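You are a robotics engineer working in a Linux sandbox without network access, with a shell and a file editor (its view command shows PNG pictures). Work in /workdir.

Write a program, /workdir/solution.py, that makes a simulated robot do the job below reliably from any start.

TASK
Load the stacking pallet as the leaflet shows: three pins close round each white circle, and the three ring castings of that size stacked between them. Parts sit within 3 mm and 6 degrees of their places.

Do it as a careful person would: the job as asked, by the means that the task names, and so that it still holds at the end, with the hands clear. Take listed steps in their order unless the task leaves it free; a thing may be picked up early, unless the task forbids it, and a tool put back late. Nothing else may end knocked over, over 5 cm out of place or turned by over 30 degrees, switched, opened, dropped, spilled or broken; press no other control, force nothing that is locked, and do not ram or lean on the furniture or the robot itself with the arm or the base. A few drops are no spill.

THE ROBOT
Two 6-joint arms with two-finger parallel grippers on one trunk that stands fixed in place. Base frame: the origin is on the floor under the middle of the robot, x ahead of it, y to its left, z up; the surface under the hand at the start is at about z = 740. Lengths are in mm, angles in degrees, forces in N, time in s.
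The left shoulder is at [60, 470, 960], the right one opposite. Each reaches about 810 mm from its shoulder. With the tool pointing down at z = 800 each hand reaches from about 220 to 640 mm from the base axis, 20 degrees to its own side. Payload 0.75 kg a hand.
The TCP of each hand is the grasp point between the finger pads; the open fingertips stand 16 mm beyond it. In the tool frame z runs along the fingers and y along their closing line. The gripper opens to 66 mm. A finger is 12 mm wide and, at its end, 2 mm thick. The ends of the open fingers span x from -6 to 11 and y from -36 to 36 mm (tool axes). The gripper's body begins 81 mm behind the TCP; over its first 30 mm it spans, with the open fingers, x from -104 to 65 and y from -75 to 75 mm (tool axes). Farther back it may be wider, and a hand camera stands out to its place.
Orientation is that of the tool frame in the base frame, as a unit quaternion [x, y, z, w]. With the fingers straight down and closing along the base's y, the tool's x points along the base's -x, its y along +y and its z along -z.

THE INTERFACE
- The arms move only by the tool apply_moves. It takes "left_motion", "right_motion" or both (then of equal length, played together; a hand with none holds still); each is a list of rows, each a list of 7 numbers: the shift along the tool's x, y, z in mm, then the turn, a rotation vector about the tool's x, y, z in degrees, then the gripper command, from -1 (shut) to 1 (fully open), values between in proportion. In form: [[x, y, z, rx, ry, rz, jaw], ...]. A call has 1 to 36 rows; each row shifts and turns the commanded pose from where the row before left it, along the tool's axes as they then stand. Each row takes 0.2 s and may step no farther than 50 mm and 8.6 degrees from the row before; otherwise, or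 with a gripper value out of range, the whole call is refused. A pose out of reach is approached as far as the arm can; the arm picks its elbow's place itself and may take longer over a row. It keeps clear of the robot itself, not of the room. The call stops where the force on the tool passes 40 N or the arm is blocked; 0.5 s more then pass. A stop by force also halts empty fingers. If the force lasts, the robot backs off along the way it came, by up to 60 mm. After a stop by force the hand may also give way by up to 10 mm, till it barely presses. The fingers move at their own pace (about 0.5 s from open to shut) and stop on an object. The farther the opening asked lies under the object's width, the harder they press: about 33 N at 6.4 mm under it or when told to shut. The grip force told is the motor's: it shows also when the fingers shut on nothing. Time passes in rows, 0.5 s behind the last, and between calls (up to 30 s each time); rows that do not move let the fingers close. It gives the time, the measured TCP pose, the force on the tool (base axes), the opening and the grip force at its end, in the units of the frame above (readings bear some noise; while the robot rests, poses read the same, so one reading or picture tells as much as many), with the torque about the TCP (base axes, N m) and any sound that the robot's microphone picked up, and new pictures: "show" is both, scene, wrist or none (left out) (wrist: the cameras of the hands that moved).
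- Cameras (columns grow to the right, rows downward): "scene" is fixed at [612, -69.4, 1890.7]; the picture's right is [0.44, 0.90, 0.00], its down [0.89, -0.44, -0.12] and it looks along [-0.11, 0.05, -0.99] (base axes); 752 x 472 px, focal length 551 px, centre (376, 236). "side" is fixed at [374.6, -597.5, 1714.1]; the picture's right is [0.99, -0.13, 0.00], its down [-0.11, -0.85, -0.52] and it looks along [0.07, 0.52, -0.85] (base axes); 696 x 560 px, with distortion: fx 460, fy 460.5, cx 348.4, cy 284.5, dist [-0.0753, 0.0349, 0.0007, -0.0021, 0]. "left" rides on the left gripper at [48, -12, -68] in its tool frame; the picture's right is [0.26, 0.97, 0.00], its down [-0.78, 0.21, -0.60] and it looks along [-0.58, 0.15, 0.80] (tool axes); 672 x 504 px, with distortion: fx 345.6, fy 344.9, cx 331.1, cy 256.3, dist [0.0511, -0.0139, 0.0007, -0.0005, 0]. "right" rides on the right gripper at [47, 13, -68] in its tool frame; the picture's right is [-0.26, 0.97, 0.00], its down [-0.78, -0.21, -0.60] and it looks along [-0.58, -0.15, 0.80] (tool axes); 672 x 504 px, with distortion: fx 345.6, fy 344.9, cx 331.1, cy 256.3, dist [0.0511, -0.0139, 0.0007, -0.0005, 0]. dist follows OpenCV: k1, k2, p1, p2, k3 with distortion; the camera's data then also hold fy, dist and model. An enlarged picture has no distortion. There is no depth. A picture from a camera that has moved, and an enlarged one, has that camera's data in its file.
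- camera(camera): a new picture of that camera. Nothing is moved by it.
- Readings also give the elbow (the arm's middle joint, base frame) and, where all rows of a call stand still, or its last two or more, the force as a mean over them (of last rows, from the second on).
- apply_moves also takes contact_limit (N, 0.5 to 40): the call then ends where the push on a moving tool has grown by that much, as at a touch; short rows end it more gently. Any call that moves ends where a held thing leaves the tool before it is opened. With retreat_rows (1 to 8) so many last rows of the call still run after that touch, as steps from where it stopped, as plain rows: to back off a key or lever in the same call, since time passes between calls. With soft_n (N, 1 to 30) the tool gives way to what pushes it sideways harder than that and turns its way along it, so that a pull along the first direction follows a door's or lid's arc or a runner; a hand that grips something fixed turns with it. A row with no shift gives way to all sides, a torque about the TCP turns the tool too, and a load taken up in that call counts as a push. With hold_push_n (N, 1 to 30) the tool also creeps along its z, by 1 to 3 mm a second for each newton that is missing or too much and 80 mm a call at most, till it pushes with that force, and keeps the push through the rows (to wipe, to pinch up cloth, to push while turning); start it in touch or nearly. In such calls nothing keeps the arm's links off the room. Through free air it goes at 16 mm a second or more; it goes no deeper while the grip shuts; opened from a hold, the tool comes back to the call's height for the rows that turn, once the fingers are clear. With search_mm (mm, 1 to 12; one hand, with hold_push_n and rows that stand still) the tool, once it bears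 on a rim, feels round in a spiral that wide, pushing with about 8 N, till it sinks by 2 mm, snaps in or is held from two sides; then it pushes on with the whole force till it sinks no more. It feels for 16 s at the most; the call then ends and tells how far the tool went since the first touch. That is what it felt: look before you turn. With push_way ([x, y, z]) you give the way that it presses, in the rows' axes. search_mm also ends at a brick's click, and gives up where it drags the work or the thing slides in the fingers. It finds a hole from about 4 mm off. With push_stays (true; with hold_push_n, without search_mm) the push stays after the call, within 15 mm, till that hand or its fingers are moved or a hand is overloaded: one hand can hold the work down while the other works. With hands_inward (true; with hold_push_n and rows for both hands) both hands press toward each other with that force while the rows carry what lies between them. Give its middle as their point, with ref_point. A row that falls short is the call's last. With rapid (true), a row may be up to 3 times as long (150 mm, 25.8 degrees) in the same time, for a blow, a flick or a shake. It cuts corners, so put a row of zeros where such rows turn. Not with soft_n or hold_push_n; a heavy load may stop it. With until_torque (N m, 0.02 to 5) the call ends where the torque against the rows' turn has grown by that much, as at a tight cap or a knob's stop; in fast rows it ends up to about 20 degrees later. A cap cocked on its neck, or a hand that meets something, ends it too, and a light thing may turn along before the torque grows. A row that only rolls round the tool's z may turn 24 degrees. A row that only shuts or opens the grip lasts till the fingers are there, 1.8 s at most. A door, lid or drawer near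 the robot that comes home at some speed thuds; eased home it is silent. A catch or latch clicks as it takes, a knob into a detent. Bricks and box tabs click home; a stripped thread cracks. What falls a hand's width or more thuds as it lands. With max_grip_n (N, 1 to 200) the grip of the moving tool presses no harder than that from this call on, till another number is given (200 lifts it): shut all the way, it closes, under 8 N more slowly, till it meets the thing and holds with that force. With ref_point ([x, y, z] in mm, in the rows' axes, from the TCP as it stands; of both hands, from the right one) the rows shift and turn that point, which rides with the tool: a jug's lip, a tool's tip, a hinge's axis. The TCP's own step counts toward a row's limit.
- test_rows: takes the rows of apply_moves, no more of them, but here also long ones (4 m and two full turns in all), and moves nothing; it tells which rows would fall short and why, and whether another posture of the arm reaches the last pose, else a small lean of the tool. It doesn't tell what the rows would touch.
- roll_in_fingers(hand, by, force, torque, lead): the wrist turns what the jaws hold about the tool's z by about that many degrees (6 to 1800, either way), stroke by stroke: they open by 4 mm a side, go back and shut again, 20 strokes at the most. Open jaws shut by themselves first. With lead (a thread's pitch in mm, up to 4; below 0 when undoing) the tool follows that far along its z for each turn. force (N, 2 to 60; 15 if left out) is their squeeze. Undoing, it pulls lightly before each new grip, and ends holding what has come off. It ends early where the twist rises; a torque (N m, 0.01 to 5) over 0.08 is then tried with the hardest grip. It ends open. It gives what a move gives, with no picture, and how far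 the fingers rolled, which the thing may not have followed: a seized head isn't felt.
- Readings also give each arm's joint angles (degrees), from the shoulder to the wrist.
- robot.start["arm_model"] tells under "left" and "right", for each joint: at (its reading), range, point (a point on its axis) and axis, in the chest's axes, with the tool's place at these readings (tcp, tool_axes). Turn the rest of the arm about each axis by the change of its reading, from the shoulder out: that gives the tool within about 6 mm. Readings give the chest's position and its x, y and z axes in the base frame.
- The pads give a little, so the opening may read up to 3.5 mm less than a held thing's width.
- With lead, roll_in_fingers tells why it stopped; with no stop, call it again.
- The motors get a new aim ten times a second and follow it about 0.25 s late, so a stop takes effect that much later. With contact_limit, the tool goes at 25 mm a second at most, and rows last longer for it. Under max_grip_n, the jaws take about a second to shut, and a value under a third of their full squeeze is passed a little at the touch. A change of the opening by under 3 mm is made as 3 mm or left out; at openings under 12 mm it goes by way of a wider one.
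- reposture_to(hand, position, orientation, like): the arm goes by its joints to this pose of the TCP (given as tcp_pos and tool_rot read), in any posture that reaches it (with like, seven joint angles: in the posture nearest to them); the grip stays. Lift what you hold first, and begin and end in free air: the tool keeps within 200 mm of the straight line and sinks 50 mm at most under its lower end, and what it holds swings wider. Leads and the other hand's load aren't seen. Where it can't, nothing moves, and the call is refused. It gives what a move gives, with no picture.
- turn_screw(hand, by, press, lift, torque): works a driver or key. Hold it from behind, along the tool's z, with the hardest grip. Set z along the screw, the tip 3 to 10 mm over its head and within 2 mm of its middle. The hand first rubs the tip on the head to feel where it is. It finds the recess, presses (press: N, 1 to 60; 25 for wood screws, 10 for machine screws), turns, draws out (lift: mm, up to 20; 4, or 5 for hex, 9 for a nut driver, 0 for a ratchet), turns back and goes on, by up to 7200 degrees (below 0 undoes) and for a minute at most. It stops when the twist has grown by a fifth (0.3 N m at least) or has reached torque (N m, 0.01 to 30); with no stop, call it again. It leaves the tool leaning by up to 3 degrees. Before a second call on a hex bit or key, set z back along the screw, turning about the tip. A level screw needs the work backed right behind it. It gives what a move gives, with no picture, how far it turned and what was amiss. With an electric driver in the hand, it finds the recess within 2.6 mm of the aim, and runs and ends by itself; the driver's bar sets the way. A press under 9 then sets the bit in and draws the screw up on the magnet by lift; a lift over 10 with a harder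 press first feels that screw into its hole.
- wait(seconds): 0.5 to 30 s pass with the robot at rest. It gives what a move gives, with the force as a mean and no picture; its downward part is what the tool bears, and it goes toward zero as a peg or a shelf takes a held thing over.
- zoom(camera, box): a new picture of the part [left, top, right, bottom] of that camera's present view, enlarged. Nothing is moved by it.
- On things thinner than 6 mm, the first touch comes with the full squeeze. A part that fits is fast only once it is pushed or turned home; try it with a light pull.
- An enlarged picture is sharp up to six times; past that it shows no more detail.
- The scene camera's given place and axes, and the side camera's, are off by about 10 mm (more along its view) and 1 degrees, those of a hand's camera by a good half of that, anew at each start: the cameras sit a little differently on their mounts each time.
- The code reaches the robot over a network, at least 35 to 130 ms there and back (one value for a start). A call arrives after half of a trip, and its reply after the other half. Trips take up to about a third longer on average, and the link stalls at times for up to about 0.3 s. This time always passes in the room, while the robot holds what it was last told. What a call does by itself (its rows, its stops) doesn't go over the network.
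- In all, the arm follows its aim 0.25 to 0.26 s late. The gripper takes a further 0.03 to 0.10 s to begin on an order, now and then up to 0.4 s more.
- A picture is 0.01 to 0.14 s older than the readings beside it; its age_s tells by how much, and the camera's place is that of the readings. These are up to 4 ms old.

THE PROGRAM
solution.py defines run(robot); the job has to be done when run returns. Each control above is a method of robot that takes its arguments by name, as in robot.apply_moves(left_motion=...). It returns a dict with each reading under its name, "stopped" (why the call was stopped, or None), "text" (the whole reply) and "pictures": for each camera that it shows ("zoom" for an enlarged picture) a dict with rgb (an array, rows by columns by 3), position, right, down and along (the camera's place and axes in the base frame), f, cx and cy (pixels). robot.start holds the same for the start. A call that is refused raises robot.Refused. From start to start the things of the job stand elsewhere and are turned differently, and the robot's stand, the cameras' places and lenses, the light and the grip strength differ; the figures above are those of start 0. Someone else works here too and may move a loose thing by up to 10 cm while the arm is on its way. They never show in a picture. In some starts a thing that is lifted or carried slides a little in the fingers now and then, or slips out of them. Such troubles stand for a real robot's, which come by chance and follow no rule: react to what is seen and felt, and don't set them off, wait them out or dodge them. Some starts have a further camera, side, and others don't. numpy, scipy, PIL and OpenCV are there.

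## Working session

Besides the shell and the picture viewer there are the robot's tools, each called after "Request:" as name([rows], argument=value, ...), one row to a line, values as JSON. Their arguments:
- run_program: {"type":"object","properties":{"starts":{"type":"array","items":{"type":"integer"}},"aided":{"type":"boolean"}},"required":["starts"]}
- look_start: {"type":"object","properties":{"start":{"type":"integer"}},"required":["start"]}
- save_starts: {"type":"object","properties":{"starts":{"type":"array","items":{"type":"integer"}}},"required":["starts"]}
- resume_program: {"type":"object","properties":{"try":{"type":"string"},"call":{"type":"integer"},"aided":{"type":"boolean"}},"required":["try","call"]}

Start 0 reads:
time: 0.0
left_tcp_pos: [342.5, 86.3, 1037.0]
left_tool_rot: [0.002, 1.0, 0.01, -0.007]
left_contact_force: [0.7, 0.2, 0.6]
left_ft_torque: [-0.01, 0.0, 0.01]
left_opening: 65.9
left_finger_force: 0.1
left_joint angles: [53.6, 25.5, 0.0, 58.5, 0.0, 97.4, 53.4]
left_elbow: [168.0, 323.1, 1204.9]
right_tcp_pos: [346.2, -233.7, 1056.1]
right_tool_rot: [-0.001, 1.0, -0.006, -0.008]
right_contact_force: [-0.3, 0.0, -0.5]
right_ft_torque: [0.0, 0.02, 0.01]
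right_opening: 65.9
right_finger_force: 0.1
right_joint angles: [39.5, 3.0, 0.0, 87.1, 0.1, 91.1, 39.3]
right_elbow: [118.0, -421.9, 1256.0]
chest position: [-0.0, 0.0, 959.9]
chest axes: [[1.0, 0.0004, 0.0], [-0.0004, 1.0, 0.0], [0.0, 0.0, 1.0]]
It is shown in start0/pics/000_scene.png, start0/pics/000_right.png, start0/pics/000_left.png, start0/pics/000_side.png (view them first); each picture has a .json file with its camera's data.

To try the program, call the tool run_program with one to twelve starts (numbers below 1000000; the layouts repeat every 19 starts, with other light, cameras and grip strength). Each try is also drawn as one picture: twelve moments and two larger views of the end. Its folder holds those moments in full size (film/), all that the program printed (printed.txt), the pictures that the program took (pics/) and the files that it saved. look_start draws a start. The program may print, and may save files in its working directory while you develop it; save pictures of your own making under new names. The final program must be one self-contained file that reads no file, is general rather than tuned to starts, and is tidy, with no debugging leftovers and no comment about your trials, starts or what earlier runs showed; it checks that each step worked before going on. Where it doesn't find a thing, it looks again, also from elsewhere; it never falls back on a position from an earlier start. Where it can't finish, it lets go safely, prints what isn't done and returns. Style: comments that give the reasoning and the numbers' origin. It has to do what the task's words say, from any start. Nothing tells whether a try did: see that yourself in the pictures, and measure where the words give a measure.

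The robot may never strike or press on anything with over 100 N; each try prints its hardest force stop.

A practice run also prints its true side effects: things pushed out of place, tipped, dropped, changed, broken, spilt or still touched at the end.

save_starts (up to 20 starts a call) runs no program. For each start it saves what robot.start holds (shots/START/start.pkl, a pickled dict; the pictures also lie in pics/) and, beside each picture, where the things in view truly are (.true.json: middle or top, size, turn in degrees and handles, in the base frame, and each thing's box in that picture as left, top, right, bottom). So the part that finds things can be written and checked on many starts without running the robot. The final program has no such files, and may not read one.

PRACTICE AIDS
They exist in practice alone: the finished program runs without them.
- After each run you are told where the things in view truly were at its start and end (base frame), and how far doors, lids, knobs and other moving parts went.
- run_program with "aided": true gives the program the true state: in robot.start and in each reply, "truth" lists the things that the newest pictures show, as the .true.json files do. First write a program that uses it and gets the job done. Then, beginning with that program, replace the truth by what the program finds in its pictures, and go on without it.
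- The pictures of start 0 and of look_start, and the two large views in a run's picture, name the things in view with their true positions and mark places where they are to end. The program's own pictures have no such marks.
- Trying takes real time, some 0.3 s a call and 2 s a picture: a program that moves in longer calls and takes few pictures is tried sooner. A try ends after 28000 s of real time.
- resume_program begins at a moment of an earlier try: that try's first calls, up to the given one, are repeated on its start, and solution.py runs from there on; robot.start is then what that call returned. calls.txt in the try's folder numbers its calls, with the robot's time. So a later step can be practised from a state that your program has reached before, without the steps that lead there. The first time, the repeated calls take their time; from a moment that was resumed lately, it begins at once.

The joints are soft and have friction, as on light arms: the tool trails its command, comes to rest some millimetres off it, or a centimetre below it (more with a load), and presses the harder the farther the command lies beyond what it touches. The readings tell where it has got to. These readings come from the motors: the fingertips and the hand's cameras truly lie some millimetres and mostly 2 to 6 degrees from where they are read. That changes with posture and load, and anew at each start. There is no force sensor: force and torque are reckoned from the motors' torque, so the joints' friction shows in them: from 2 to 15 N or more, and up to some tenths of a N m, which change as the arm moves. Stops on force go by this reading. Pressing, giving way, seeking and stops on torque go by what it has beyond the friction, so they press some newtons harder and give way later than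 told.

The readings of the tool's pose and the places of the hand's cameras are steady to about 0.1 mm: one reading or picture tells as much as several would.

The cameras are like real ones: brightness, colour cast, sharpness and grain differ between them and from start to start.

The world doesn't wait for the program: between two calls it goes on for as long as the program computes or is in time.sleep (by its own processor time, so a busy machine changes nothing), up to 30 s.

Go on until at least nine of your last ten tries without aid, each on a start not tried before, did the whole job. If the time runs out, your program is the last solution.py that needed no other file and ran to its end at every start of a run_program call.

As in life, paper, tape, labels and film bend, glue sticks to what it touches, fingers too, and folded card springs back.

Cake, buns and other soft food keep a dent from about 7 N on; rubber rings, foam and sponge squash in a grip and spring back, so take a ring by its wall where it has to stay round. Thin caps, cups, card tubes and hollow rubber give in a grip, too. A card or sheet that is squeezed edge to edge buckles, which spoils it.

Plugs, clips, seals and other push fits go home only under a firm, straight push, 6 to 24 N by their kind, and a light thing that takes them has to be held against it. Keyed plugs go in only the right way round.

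```bash
cd /workdir; ls -laR . | head -50; nproc; free -g; python3 -c "import cv2, numpy, scipy; print(cv2.__version__, numpy.__version__, scipy.__version__)"; cat start0/pics/*.json
```

```text
.:
total 16
drwxr-xr-x  4 agent agent 4096 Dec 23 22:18 .
drwxr-xr-x 22 root  root  4096 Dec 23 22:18 ..
drwxr-xr-x  2 agent agent 4096 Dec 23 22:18 pics
drwxr-xr-x  3 agent agent 4096 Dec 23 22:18 start0

./pics:
total 8
drwxr-xr-x 2 agent agent 4096 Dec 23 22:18 .
drwxr-xr-x 4 agent agent 4096 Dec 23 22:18 ..

./start0:
total 12
drwxr-xr-x 3 agent agent 4096 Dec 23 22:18 .
drwxr-xr-x 4 agent agent 4096 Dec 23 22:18 ..
drwxr-xr-x 2 agent agent 4096 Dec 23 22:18 pics

./start0/pics:
total 1992
drwxr-xr-x 2 agent agent   4096 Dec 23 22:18 .
drwxr-xr-x 3 agent agent   4096 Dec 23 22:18 ..
-rw-r--r-- 1 agent agent    273 Jan  1  1970 000_left.json
-rw-r--r-- 1 agent agent 446603 Jan  1  1970 000_left.png
-rw-r--r-- 1 agent agent    277 Jan  1  1970 000_right.json
-rw-r--r-- 1 agent agent 428539 Jan  1  1970 000_right.png
-rw-r--r-- 1 agent agent    195 Jan  1  1970 000_scene.json
-rw-r--r-- 1 agent agent 550699 Jan  1  1970 000_scene.png
-rw-r--r-- 1 agent agent    274 Jan  1  1970 000_side.json
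-rw-r--r-- 1 agent agent 578364 Jan  1  1970 000_side.png
2
               total        used        free      shared  buff/cache   available
Mem:               3           0           3           0           0           3
Swap:              0           0           0
4.12.0 2.3.5 1.16.1
{"position": [295.2, 72.3, 1105.1], "right": [-0.2525, 0.9674, 0.0221], "down": [0.7851, 0.1915, 0.5891], "along": [0.5656, 0.166, -0.8078], "f": 345.6, "cx": 331.1, "cy": 256.3, "fy": 344.9, "dist": [0.0511, -0.0139, 0.0007, -0.0005, 0], "model": "radial", "age_s": 0.057}{"position": [299.2, -220.1, 1125.6], "right": [0.2527, 0.9675, -0.0155], "down": [0.7869, -0.1962, 0.5851], "along": [0.5629, -0.1601, -0.8108], "f": 345.6, "cx": 331.1, "cy": 256.3, "fy": 344.9, "dist": [0.0511, -0.0139, 0.0007, -0.0005, 0], "model": "radial", "age_s": 0.05}{"position": [612.0, -69.4, 1890.7], "right": [0.4433, 0.8964, 0.0], "down": [0.8901, -0.4403, -0.1175], "along": [-0.1053, 0.0521, -0.9931], "f": 551.4, "cx": 376.0, "cy": 236.0, "age_s": 0.041}{"position": [374.6, -597.5, 1714.1], "right": [0.991, -0.1339, 0.0], "down": [-0.1144, -0.8467, -0.5197], "along": [0.0696, 0.515, -0.8544], "f": 460.0, "cx": 348.4, "cy": 284.5, "fy": 460.5, "dist": [-0.0753, 0.0349, 0.0007, -0.0021, 0], "model": "radial", "age_s": 0.042}
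```

View /workdir/start0/pics/000_scene.png

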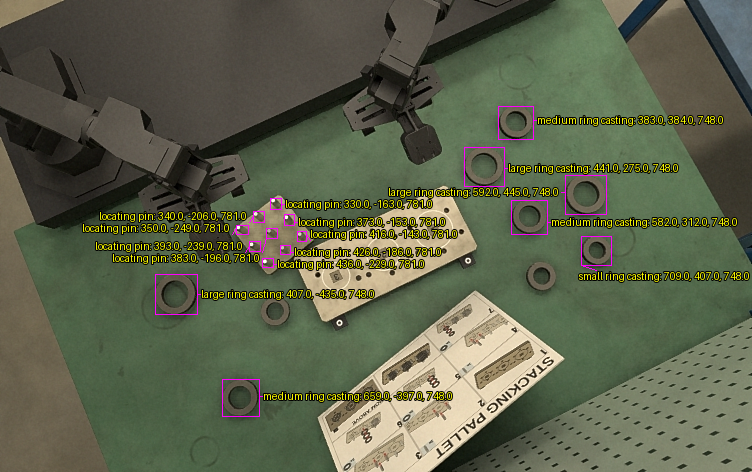

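View /workdir/start0/pics/000_side.png

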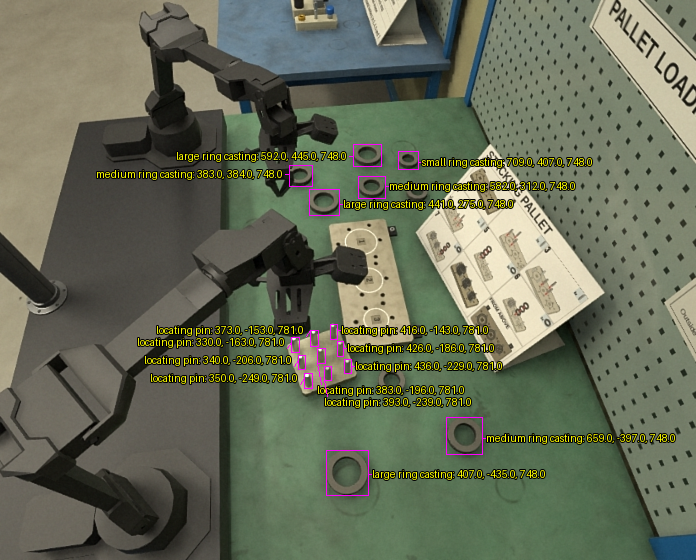

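View /workdir/start0/pics/000_left.png

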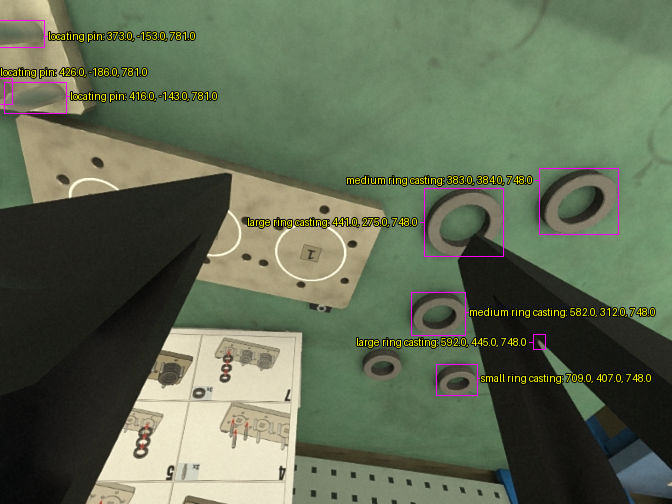

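View /workdir/start0/pics/000_right.png

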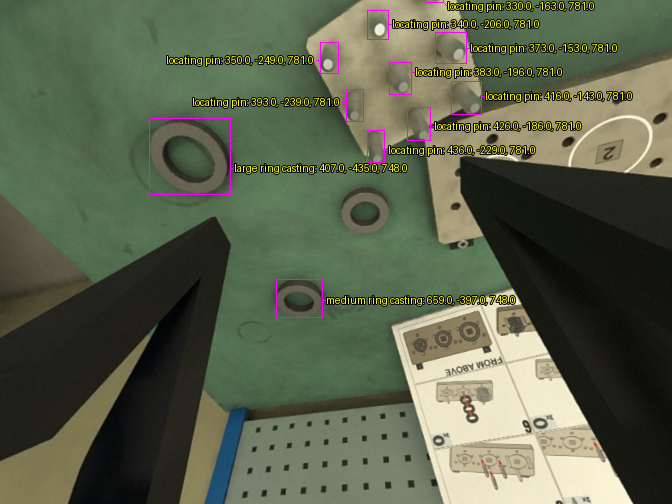

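Request:
save_starts(starts=[0,1,2,3,4,5,6,7,8,9,10,11,12,13,14,15,16,17,18])

```text
shots/0: start.pkl, pics/000_scene.true.json, pics/000_right.true.json, pics/000_left.true.json, pics/000_side.true.json
shots/1: start.pkl, pics/000_scene.true.json, pics/000_right.true.json, pics/000_left.true.json, pics/000_side.true.json
shots/2: start.pkl, pics/000_scene.true.json, pics/000_right.true.json, pics/000_left.true.json, pics/000_side.true.json
shots/3: start.pkl, pics/000_scene.true.json, pics/000_right.true.json, pics/000_left.true.json, pics/000_side.true.json
shots/4: start.pkl, pics/000_scene.true.json, pics/000_right.true.json, pics/000_left.true.json, pics/000_side.true.json
shots/5: start.pkl, pics/000_scene.true.json, pics/000_right.true.json, pics/000_left.true.json, pics/000_side.true.json
shots/6: start.pkl, pics/000_scene.true.json, pics/000_right.true.json, pics/000_left.true.json, pics/000_side.true.json
shots/7: start.pkl, pics/000_scene.true.json, pics/000_right.true.json, pics/000_left.true.json, pics/000_side.true.json
shots/8: start.pkl, pics/000_scene.true.json, pics/000_right.true.json, pics/000_left.true.json, pics/000_side.true.json
shots/9: start.pkl, pics/000_scene.true.json, pics/000_right.true.json, pics/000_left.true.json, pics/000_side.true.json
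shots/10: start.pkl, pics/000_scene.true.json, pics/000_right.true.json, pics/000_left.true.json, pics/000_side.true.json
shots/11: start.pkl, pics/000_scene.true.json, pics/000_right.true.json, pics/000_left.true.json, pics/000_side.true.json
shots/12: start.pkl, pics/000_scene.true.json, pics/000_right.true.json, pics/000_left.true.json, pics/000_side.true.json
shots/13: start.pkl, pics/000_scene.true.json, pics/000_right.true.json, pics/000_left.true.json, pics/000_side.true.json
shots/14: start.pkl, pics/000_scene.true.json, pics/000_right.true.json, pics/000_left.true.json, pics/000_side.true.json
shots/15: start.pkl, pics/000_scene.true.json, pics/000_right.true.json, pics/000_left.true.json, pics/000_side.true.json
shots/16: start.pkl, pics/000_scene.true.json, pics/000_right.true.json, pics/000_left.true.json, pics/000_side.true.json
shots/17: start.pkl, pics/000_scene.true.json, pics/000_right.true.json, pics/000_left.true.json, pics/000_side.true.json
shots/18: start.pkl, pics/000_scene.true.json, pics/000_right.true.json, pics/000_left.true.json, pics/000_side.true.json
```

```bash
cd /workdir; ls; ls shots/0 shots/0/* | head -30
```

```text
pics
shots
start0
shots/0/start.pkl

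shots/0:
pics
start.pkl

shots/0/pics:
000_left.json
000_left.png
000_left.true.json
000_right.json
000_right.png
000_right.true.json
000_scene.json
000_scene.png
000_scene.true.json
000_side.json
000_side.png
000_side.true.json
```

```bash
cd /workdir; cat shots/0/pics/000_scene.true.json; echo; python3 -c "
import pickle
s=pickle.load(open('shots/0/start.pkl','rb'))
for k,v in s.items():
    if k=='pictures':
        for c,p in v.items(): print(c,{a:(b if a!='rgb' else b.shape) for a,b in p.items()})
    else: print(k,v)
"
```

```text
{"time_s": 0.0, "things": [{"name": "locating pin", "centre": [330.0, -163.0, 781.0], "size": [14.0, 14.0, 71.0], "yaw": -77.0, "tilt": 0, "foot_top_z": [746.0, 817.0], "box": [270, 198, 281, 209]}, {"name": "locating pin", "centre": [340.0, -206.0, 781.0], "size": [14.0, 14.0, 71.0], "yaw": -77.0, "tilt": 0, "foot_top_z": [746.0, 817.0], "box": [253, 211, 264, 222]}, {"name": "locating pin", "centre": [350.0, -249.0, 781.0], "size": [14.0, 14.0, 71.0], "yaw": -77.0, "tilt": 0, "foot_top_z": [746.0, 817.0], "box": [236, 225, 248, 234]}, {"name": "locating pin", "centre": [373.0, -153.0, 781.0], "size": [14.0, 14.0, 71.0], "yaw": -77.0, "tilt": 0, "foot_top_z": [746.0, 817.0], "box": [284, 214, 294, 225]}, {"name": "locating pin", "centre": [383.0, -196.0, 781.0], "size": [14.0, 14.0, 71.0], "yaw": -77.0, "tilt": 0, "foot_top_z": [746.0, 817.0], "box": [266, 228, 277, 238]}, {"name": "locating pin", "centre": [393.0, -239.0, 781.0], "size": [14.0, 14.0, 71.0], "yaw": -77.0, "tilt": 0, "foot_top_z": [746.0, 817.0], "box": [249, 241, 260, 251]}, {"name": "locating pin", "centre": [416.0, -143.0, 781.0], "size": [14.0, 14.0, 71.0], "yaw": -77.0, "tilt": 0, "foot_top_z": [746.0, 817.0], "box": [297, 231, 306, 241]}, {"name": "locating pin",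 "centre": [426.0, -186.0, 781.0], "size": [14.0, 14.0, 71.0], "yaw": -77.0, "tilt": 0, "foot_top_z": [746.0, 817.0], "box": [280, 245, 290, 254]}, {"name": "locating pin", "centre": [436.0, -229.0, 781.0], "size": [14.0, 14.0, 71.0], "yaw": -77.0, "tilt": 0, "foot_top_z": [746.0, 817.0], "box": [262, 258, 273, 267]}, {"name": "large ring casting", "centre": [441.0, 275.0, 748.0], "size": [84.0, 84.0, 16.0], "yaw": -93.0, "tilt": 0, "foot_top_z": [740.0, 756.0], "box": [464, 147, 504, 186]}, {"name": "large ring casting", "centre": [592.0, 445.0, 748.0], "size": [84.0, 84.0, 16.0], "yaw": 88.0, "tilt": 0, "foot_top_z": [740.0, 756.0], "box": [565, 175, 606, 214]}, {"name": "large ring casting", "centre": [407.0, -435.0, 748.0], "size": [84.0, 84.0, 16.0], "yaw": -32.0, "tilt": 0, "foot_top_z": [740.0, 756.0], "box": [155, 274, 197, 314]}, {"name": "medium ring casting", "centre": [383.0, 384.0, 748.0], "size": [72.0, 72.0, 16.0], "yaw": -121.0, "tilt": 0, "foot_top_z": [740.0, 756.0], "box": [498, 106, 533, 139]}, {"name": "medium ring casting", "centre": [582.0, 312.0, 748.0], "size": [72.0, 72.0, 16.0], "yaw": -65.0, "tilt": 0, "foot_top_z": [740.0, 756.0], "box": [511, 200, 547, 234]}, {"name": "medium ring casting", "centre": [659.0, -397.0, 748.0], "size": [72.0, 72.0, 16.0], "yaw": -22.0, "tilt": 0, "foot_top_z": [740.0, 756.0], "box": [222, 379, 259, 416]}, {"name": "small ring casting", "centre": [709.0, 407.0, 748.0], "size": [60.0, 60.0, 16.0], "yaw": -93.0, "tilt": 0, "foot_top_z": [740.0, 756.0], "box": [581, 236, 611, 265]}]}
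stopped None
text time: 0.0
left_tcp_pos: [342.5, 86.3, 1037.0]
left_tool_rot: [0.002, 1.0, 0.01, -0.007]
left_contact_force: [0.7, 0.2, 0.6]
left_ft_torque: [-0.01, 0.0, 0.01]
left_opening: 65.9
left_finger_force: 0.1
left_joint angles: [53.6, 25.5, 0.0, 58.5, 0.0, 97.4, 53.4]
left_elbow: [168.0, 323.1, 1204.9]
right_tcp_pos: [346.2, -233.7, 1056.1]
right_tool_rot: [-0.001, 1.0, -0.006, -0.008]
right_contact_force: [-0.3, 0.0, -0.5]
right_ft_torque: [0.0, 0.02, 0.01]
right_opening: 65.9
right_finger_force: 0.1
right_joint angles: [39.5, 3.0, 0.0, 87.1, 0.1, 91.1, 39.3]
right_elbow: [118.0, -421.9, 1256.0]
chest position: [-0.0, 0.0, 959.9]
chest axes: [[1.0, 0.0004, 0.0], [-0.0004, 1.0, 0.0], [0.0, 0.0, 1.0]]
time 0.0
left_tcp_pos [342.5, 86.3, 1037.0]
left_tool_rot [0.002, 1.0, 0.01, -0.007]
left_contact_force [0.7, 0.2, 0.6]
left_ft_torque [-0.01, 0.0, 0.01]
left_opening 65.9
left_finger_force 0.1
left_joint angles [53.6, 25.5, 0.0, 58.5, 0.0, 97.4, 53.4]
left_elbow [168.0, 323.1, 1204.9]
right_tcp_pos [346.2, -233.7, 1056.1]
right_tool_rot [-0.001, 1.0, -0.006, -0.008]
right_contact_force [-0.3, 0.0, -0.5]
right_ft_torque [0.0, 0.02, 0.01]
right_opening 65.9
right_finger_force 0.1
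right_joint angles [39.5, 3.0, 0.0, 87.1, 0.1, 91.1, 39.3]
right_elbow [118.0, -421.9, 1256.0]
chest position [-0.0, 0.0, 959.9]
chest axes [[1.0, 0.0004, 0.0], [-0.0004, 1.0, 0.0], [0.0, 0.0, 1.0]]
scene {'position': array([ 612. ,  -69.4, 1890.7]), 'right': array([0.4433, 0.8964, 0.    ]), 'down': array([ 0.8901, -0.4403, -0.1175]), 'along': array([-0.1053,  0.0521, -0.9931]), 'f': 551.4, 'cx': 376.0, 'cy': 236.0, 'age_s': 0.041, 'rgb': (472, 752, 3)}
right {'position': array([ 299.2, -220.1, 1125.6]), 'right': array([ 0.2527,  0.9675, -0.0155]), 'down': array([ 0.7869, -0.1962,  0.5851]), 'along': array([ 0.5629, -0.1601, -0.8108]), 'f': 345.6, 'cx': 331.1, 'cy': 256.3, 'fy': 344.9, 'dist': array([ 0.0511, -0.0139,  0.0007, -0.0005,  0.    ]), 'model': 'radial', 'age_s': 0.05, 'rgb': (504, 672, 3)}
left {'position': array([ 295.2,   72.3, 1105.1]), 'right': array([-0.2525,  0.9674,  0.0221]), 'down': array([0.7851, 0.1915, 0.5891]), 'along': array([ 0.5656,  0.166 , -0.8078]), 'f': 345.6, 'cx': 331.1, 'cy': 256.3, 'fy': 344.9, 'dist': array([ 0.0511, -0.0139,  0.0007, -0.0005,  0.    ]), 'model': 'radial', 'age_s': 0.057, 'rgb': (504, 672, 3)}
side {'position': array([ 374.6, -597.5, 1714.1]), 'right': array([ 0.991 , -0.1339,  0.    ]), 'down': array([-0.1144, -0.8467, -0.5197]), 'along': array([ 0.0696,  0.515 , -0.8544]), 'f': 460.0, 'cx': 348.4, 'cy': 284.5, 'fy': 460.5, 'dist': array([-0.0753,  0.0349,  0.0007, -0.0021,  0.    ]), 'model': 'radial', 'age_s': 0.042, 'rgb': (560, 696, 3)}
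arm_model {'left': {'at': [53.63, 25.48, 0.0, 58.47, 0.03, 97.39, 53.36], 'range': [[-175.0, 175.0], [-104.0, 70.0], [0.0, 0.0], [2.0, 178.0], [-175.0, 175.0], [-105.0, 126.0], [-175.0, 175.0]], 'point': [[60.0, 470.0, -48.1], [60.0, 470.0, 0.0], [60.0, 470.0, 0.0], [168.4, 322.8, 245.2], [286.4, 162.6, 266.2], [345.4, 82.6, 276.8], [343.8, 84.5, 172.1]], 'axis': [[0.0, 0.0, -1.0], [0.8052, 0.593, 0.0], [0.0, 0.0, 0.0], [0.8052, 0.593, 0.0], [-0.5897, 0.8007, -0.1053], [0.8052, 0.593, -0.0005], [0.0144, -0.0187, 0.9997]], 'slides': [False, False, False, False, False, False, False], 'tcp': [342.6, 86.3, 77.1], 'tool_axes': [[-0.9999, 0.0038, 0.0136], [0.0041, 0.9998, 0.0186], [-0.0136, 0.0187, -0.9997]]}, 'right': {'at': [39.49, 2.99, 0.0, 87.1, 0.11, 91.1, 39.32], 'range': [[-175.0, 175.0], [-104.0, 70.0], [0.0, 0.0], [2.0, 178.0], [-175.0, 175.0], [-105.0, 126.0], [-175.0, 175.0]], 'point': [[60.0, -470.0, -48.0], [60.0, -470.0, 0.0], [60.0, -470.0, 0.0], [118.0, -422.2, 296.5], [272.3, -295.0, 296.2], [349.5, -231.5, 296.0], [347.7, -232.7, 191.3]], 'axis': [[0.0, 0.0, 1.0], [-0.6359, 0.7718, 0.0], [0.0, 0.0, 0.0], [-0.6359, 0.7718, 0.0], [0.7718, 0.6359, -0.0016], [-0.6359, 0.7718, 0.0019], [-0.0173, -0.0118, -0.9998]], 'slides': [False, False, False, False, False, False, False], 'tcp': [346.1, -233.8, 96.3], 'tool_axes': [[-0.9999, -0.0021, 0.0165], [-0.0023, 0.9999, -0.0118], [-0.0165, -0.0118, -0.9998]]}}
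```

```bash
cd /workdir; mkdir -p v; python3 -c "
import cv2,numpy as np
ims=[cv2.imread(f'shots/{i}/pics/000_scene.png') for i in range(19)]
print([i.shape for i in ims])
def pad(i):
    o=np.zeros((520,800,3),np.uint8); h,w=i.shape[:2]; s=min(800/w,520/h); j=cv2.resize(i,None,fx=s,fy=s); o[:j.shape[0],:j.shape[1]]=j[:520,:800]; return o
for k in range(0,19,6):
    a=[pad(i) for i in ims[k:k+6]]
    while len(a)<6:a.append(a[0]*0)
    cv2.imwrite(f'v/sc{k}.png',np.vstack([np.hstack(a[j:j+2]) for j in (0,2,4)]))
"
```

```text
[(472, 752, 3), (472, 752, 3), (472, 752, 3), (472, 752, 3), (472, 752, 3), (472, 752, 3), (472, 752, 3), (472, 752, 3), (472, 752, 3), (472, 752, 3), (472, 752, 3), (472, 752, 3), (472, 752, 3), (472, 752, 3), (472, 752, 3), (472, 752, 3), (472, 752, 3), (472, 752, 3), (472, 752, 3)]
```

View /workdir/v/sc0.png

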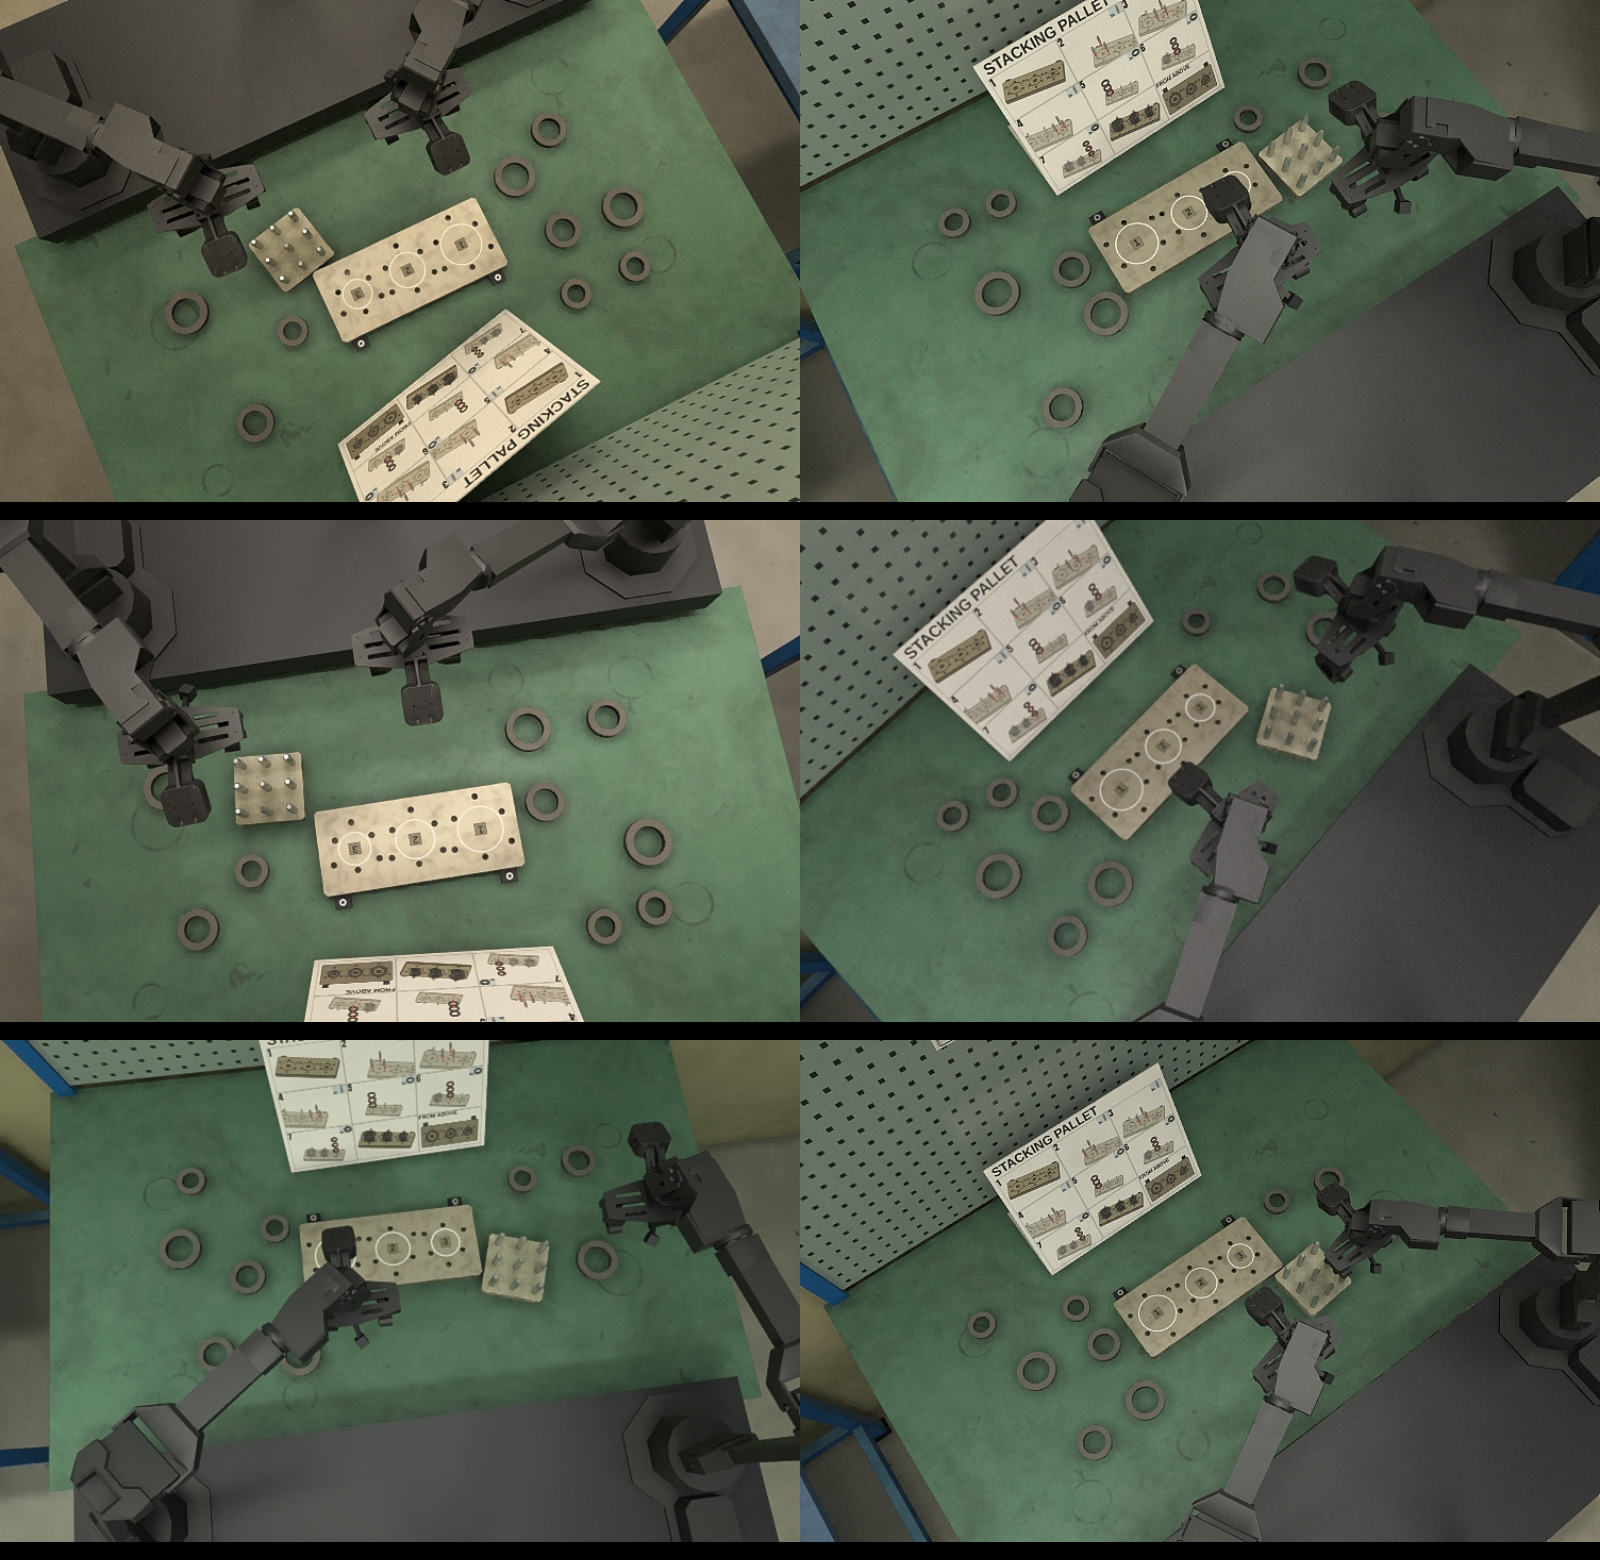

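View /workdir/v/sc6.png

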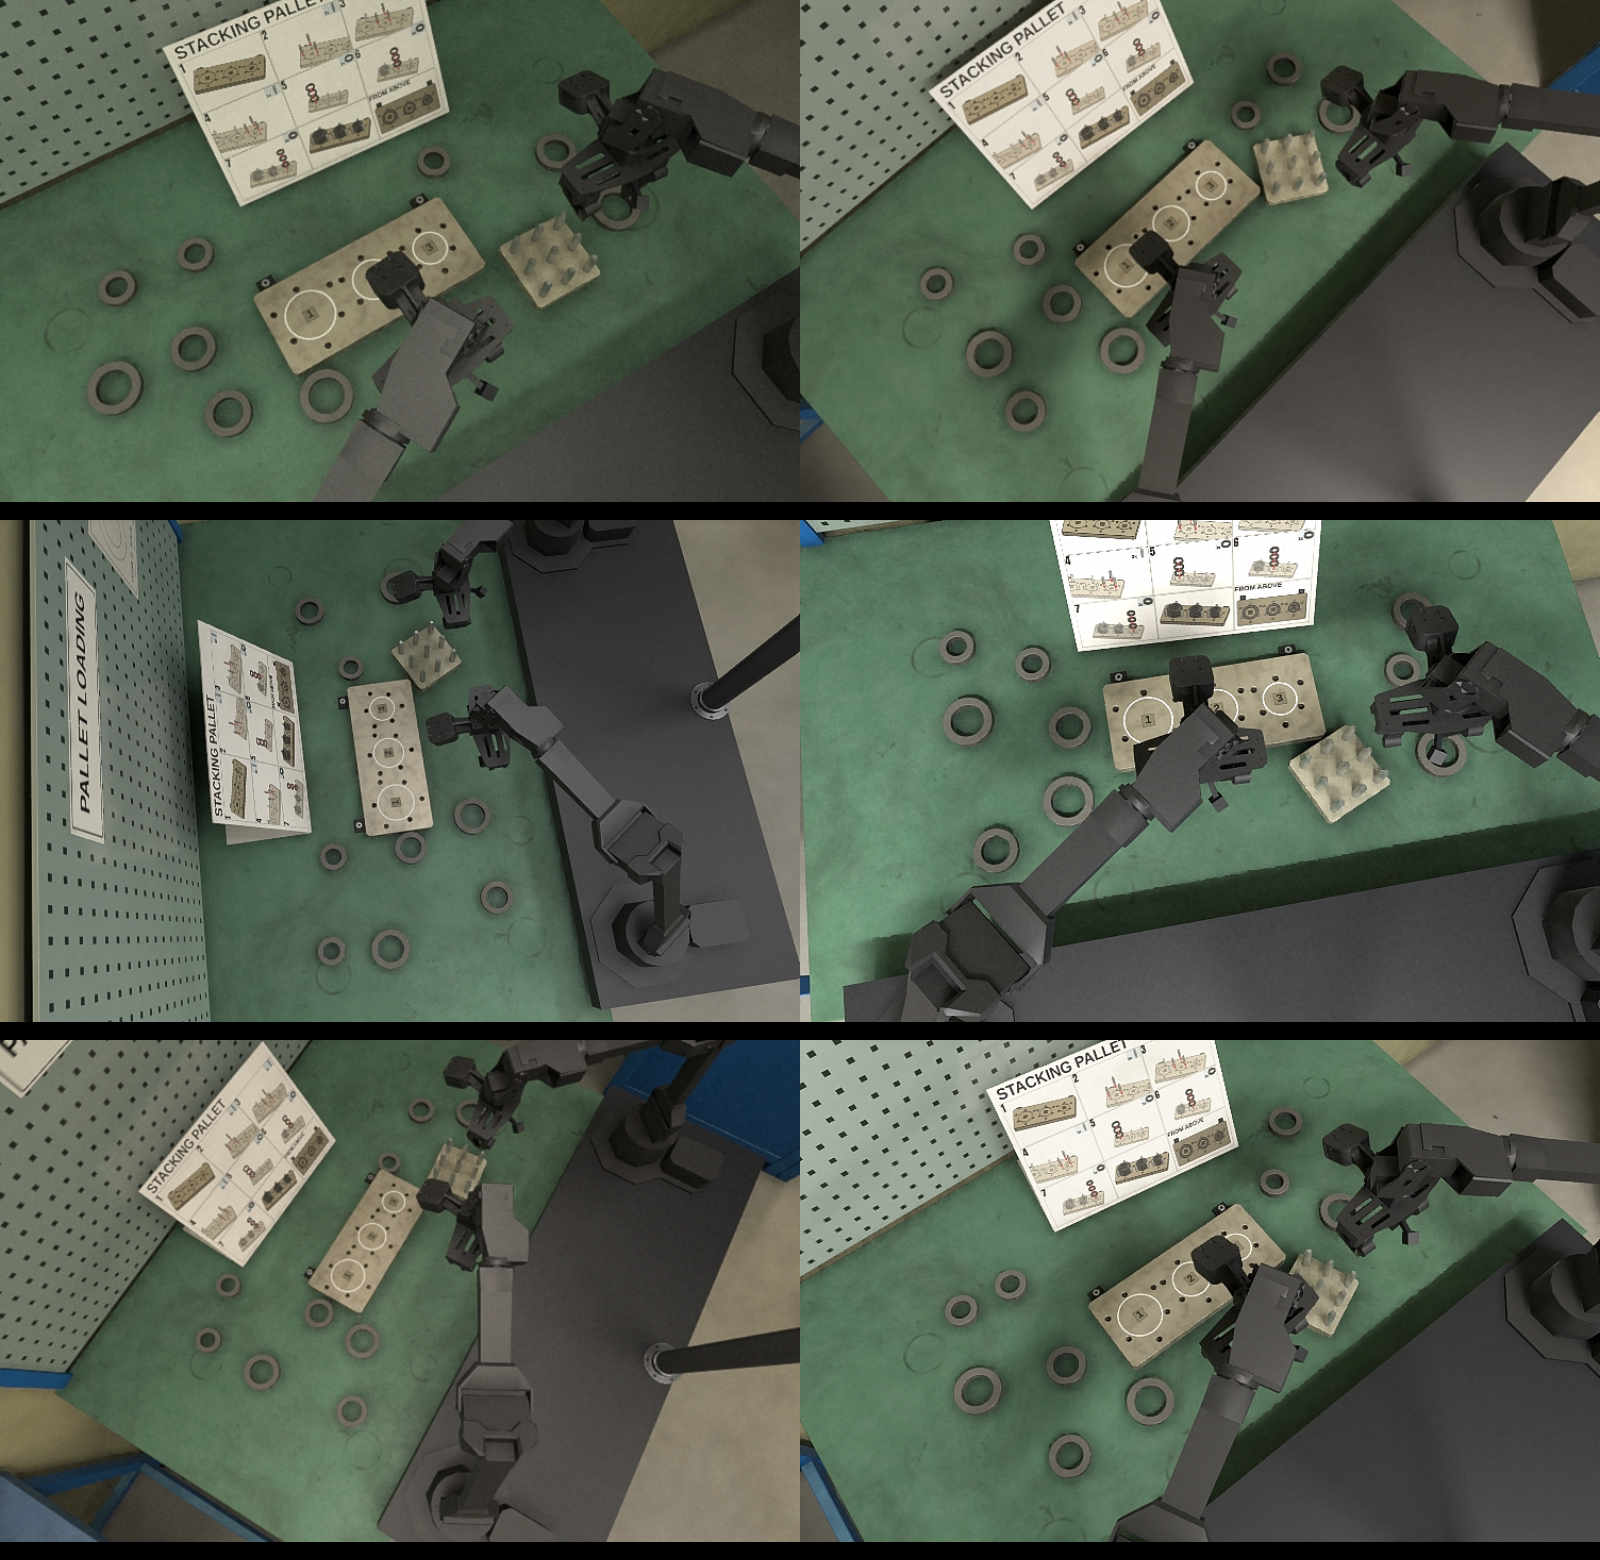

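View /workdir/v/sc12.png

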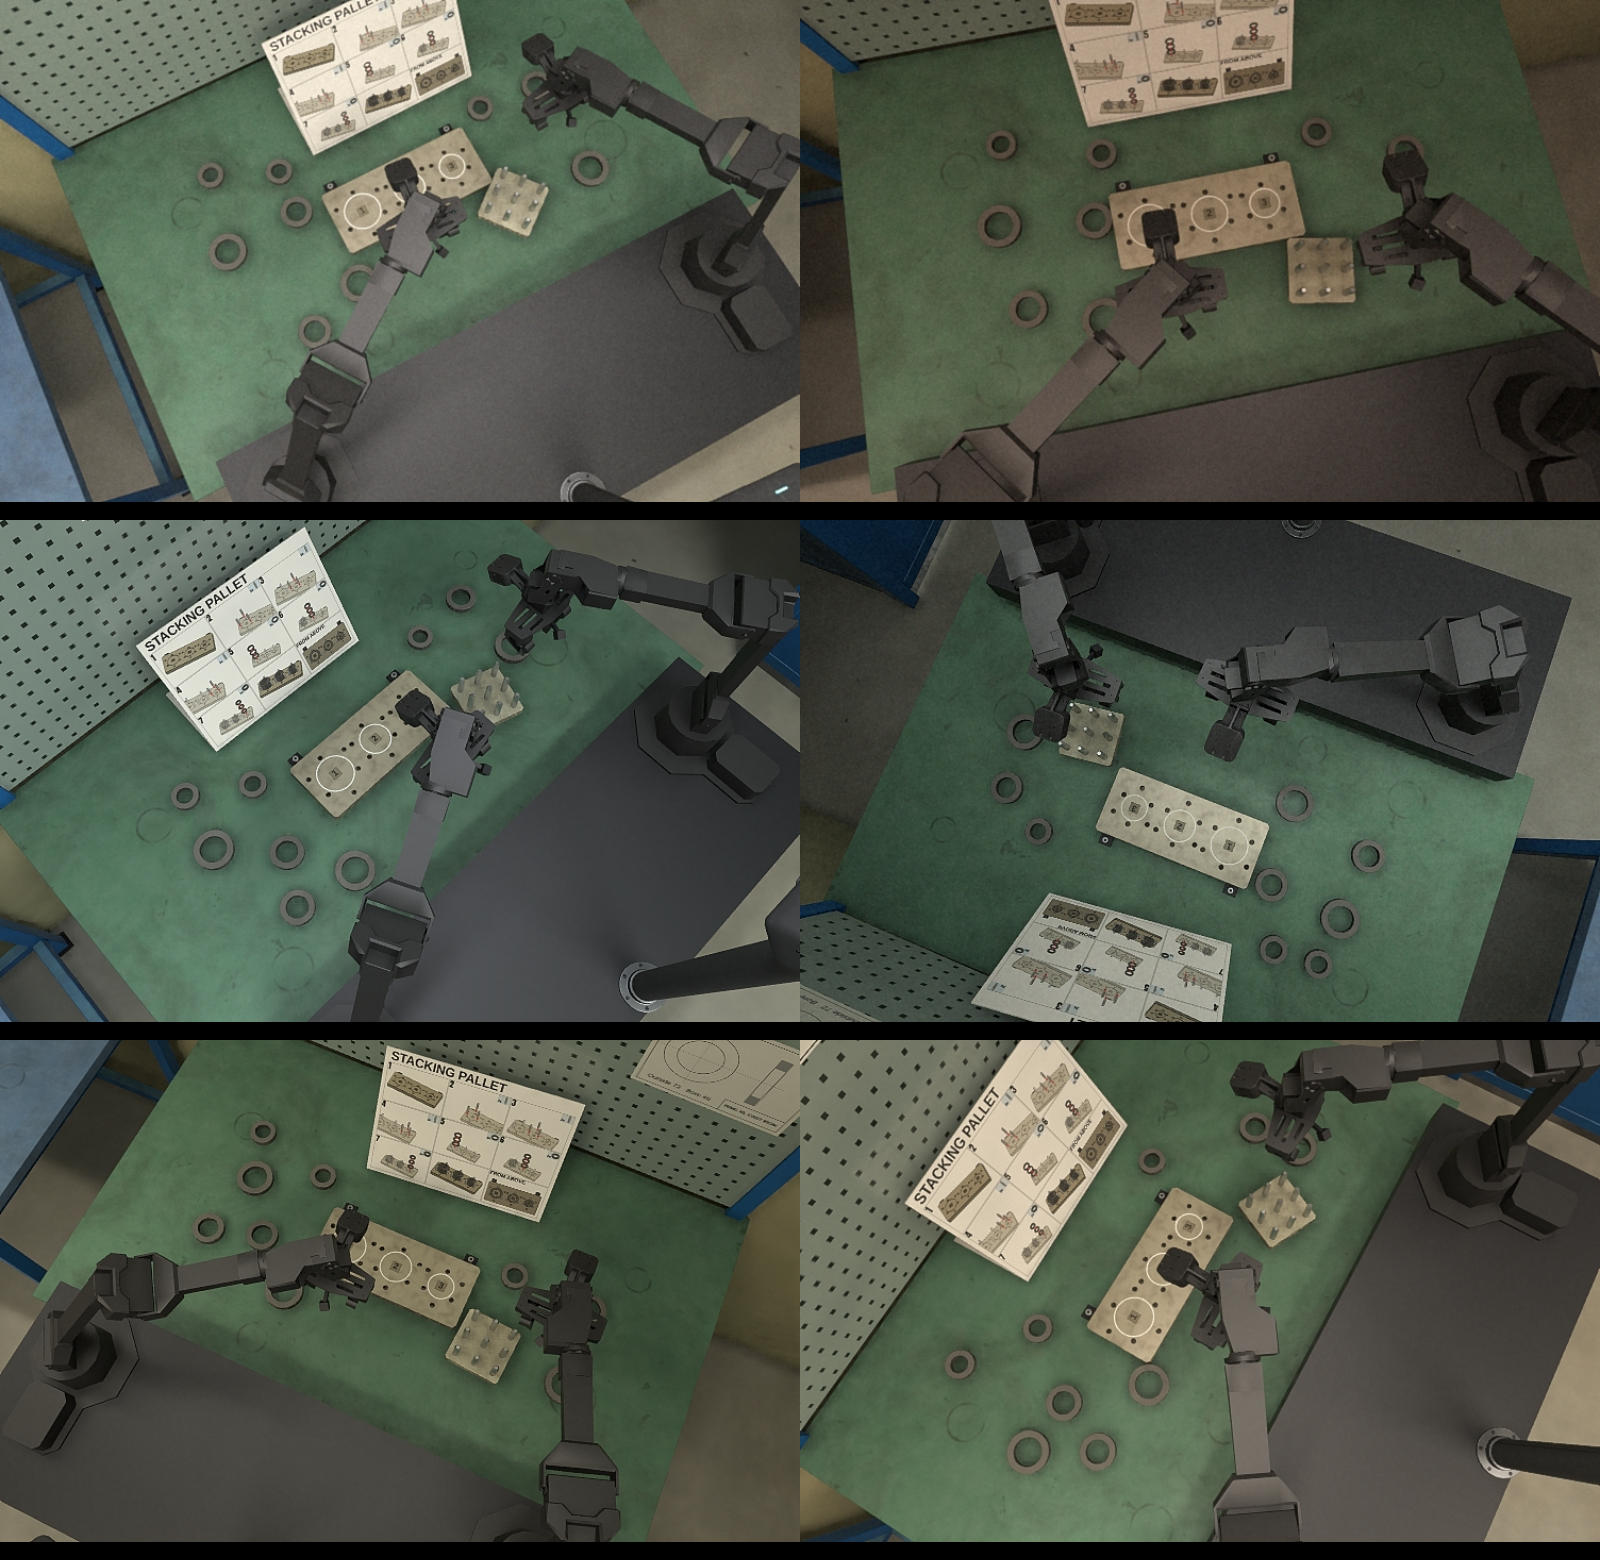

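```bash
cd /workdir; cat > solution.py <<'EOF'
import numpy as np, cv2
def run(robot):
    print([k for k in dir(robot) if not k.startswith('_')])
    print(robot.start.get('truth'))
    for name,box in [('leaf',[150,30,330,230]),('leaf2',[215,10,340,130]),('leaf3',[125,110,260,225])]:
        r=robot.zoom(camera='scene',box=box)
        p=r['pictures']['zoom']
        print({k:(v if k!='rgb' else v.shape) for k,v in p.items()}, r['text'], list(r.keys()))
EOF
python3 - <<'EOF'
import json,glob
for i in range(19):
    T={}
    for f in glob.glob(f'/workdir/shots/{i}/pics/*.true.json'):
        for t in json.load(open(f))['things']:
            T[(t['name'],tuple(t['centre']))]=t
    pins=[k[1] for k in T if 'pin' in k[0]]
    import numpy as np
    print(i,len(pins),np.mean(pins,0).round(), [t['yaw'] for k,t in T.items() if 'pin' in k[0]][0], [(k[0][0],int(k[1][0]),int(k[1][1])) for k in sorted(T) if 'pin' not in k[0]], set(k[0] for k in T)-{'locating pin','large ring casting','medium ring casting','small ring casting'})
EOF
```

```text
0 9 [ 383. -196.  781.] -77.0 [('l', 407, -435), ('l', 441, 275), ('l', 592, 445), ('m', 383, 384), ('m', 582, 312), ('m', 659, -397), ('s', 709, 407)] set()
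1 9 [ 502. -261.  781.] -82.0 [('l', 436, 231), ('l', 464, -443), ('l', 580, 385), ('m', 329, 381), ('m', 546, 243), ('m', 650, -405), ('s', 751, 392)] set()
2 9 [ 388. -254.  781.] -94.0 [('l', 350, 234), ('l', 356, -442), ('l', 589, 408), ('m', 352, 382), ('m', 489, 239), ('m', 617, -410), ('s', 704, 394)] set()
3 9 [ 360. -315.  781.] -65.0 [('l', 413, 155), ('l', 443, -524), ('l', 580, 285), ('m', 406, 274), ('m', 593, -533), ('m', 594, 138), ('s', 730, 266)] set()
4 9 [ 451. -250.  781.] -108.0 [('l', 330, 204), ('l', 448, -424), ('l', 577, 429), ('m', 350, 369), ('m', 501, 295), ('m', 671, -428), ('s', 724, 399)] set()
5 9 [ 432. -163.  781.] -85.0 [('l', 432, 291), ('l', 442, -368), ('l', 620, 443), ('m', 422, 426), ('m', 584, 295), ('m', 602, -352), ('s', 777, 485)] set()
6 9 [ 400. -275.  781.] -92.0 [('l', 394, 152), ('l', 423, -435), ('l', 576, 432), ('m', 449, 295), ('m', 568, -412), ('m', 571, 300), ('s', 730, 366)] set()
7 9 [ 437. -305.  781.] -123.0 [('l', 410, 176), ('l', 449, -465), ('l', 579, 355), ('m', 455, 375), ('m', 555, 198), ('m', 597, -458), ('s', 749, 341)] set()
8 9 [ 396. -232.  781.] -63.0 [('l', 352, 166), ('l', 438, -430), ('l', 577, 427), ('m', 330, 353), ('m', 501, 217), ('m', 662, -398), ('s', 704, 414)] set()
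9 9 [ 376. -187.  781.] -67.0 [('l', 384, -369), ('l', 408, 264), ('l', 575, 414), ('m', 347, 390), ('m', 535, 245), ('m', 646, -385), ('s', 714, 420)] set()
10 9 [ 420. -225.  781.] -84.0 [('l', 408, 283), ('l', 470, -404), ('l', 577, 464), ('m', 345, 435), ('m', 534, 277), ('m', 593, -343), ('s', 730, 465)] set()
11 9 [ 356. -174.  781.] -67.0 [('l', 381, 191), ('l', 459, -334), ('l', 583, 422), ('m', 388, 355), ('m', 527, 272), ('m', 693, -387), ('s', 735, 369)] set()
12 9 [ 383. -197.  781.] -52.0 [('l', 373, -394), ('l', 379, 192), ('l', 579, 420), ('m', 330, 325), ('m', 592, 244), ('m', 607, -391), ('s', 762, 381)] set()
13 9 [ 372. -193.  781.] -100.0 [('l', 359, 229), ('l', 389, -411), ('l', 578, 399), ('m', 407, 367), ('m', 553, 216), ('m', 571, -414), ('s', 742, 373)] set()
14 9 [ 419. -257.  781.] -107.0 [('l', 337, 224), ('l', 474, -405), ('l', 574, 407), ('m', 362, 360), ('m', 464, 300), ('m', 651, -413), ('s', 709, 377)] set()
15 9 [ 400. -271.  781.] -83.0 [('l', 379, 215), ('l', 450, -420), ('l', 579, 394), ('m', 429, 406), ('m', 566, 229), ('m', 585, -407), ('s', 686, 382)] set()
16 9 [ 437. -250.  781.] -94.0 [('l', 371, 196), ('l', 433, -440), ('l', 587, 384), ('m', 431, 420), ('m', 467, 301), ('m', 611, -434), ('s', 701, 423)] set()
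17 9 [ 374. -243.  781.] -115.0 [('l', 404, -403), ('l', 423, 215), ('l', 563, 447), ('m', 444, 378), ('m', 511, -399), ('m', 554, 332), ('s', 781, 373)] set()
18 9 [ 477. -264.  781.] -75.0 [('l', 399, 196), ('l', 427, -437), ('l', 574, 417), ('m', 451, 379), ('m', 533, 227), ('m', 593, -453), ('s', 698, 397)] set()
```

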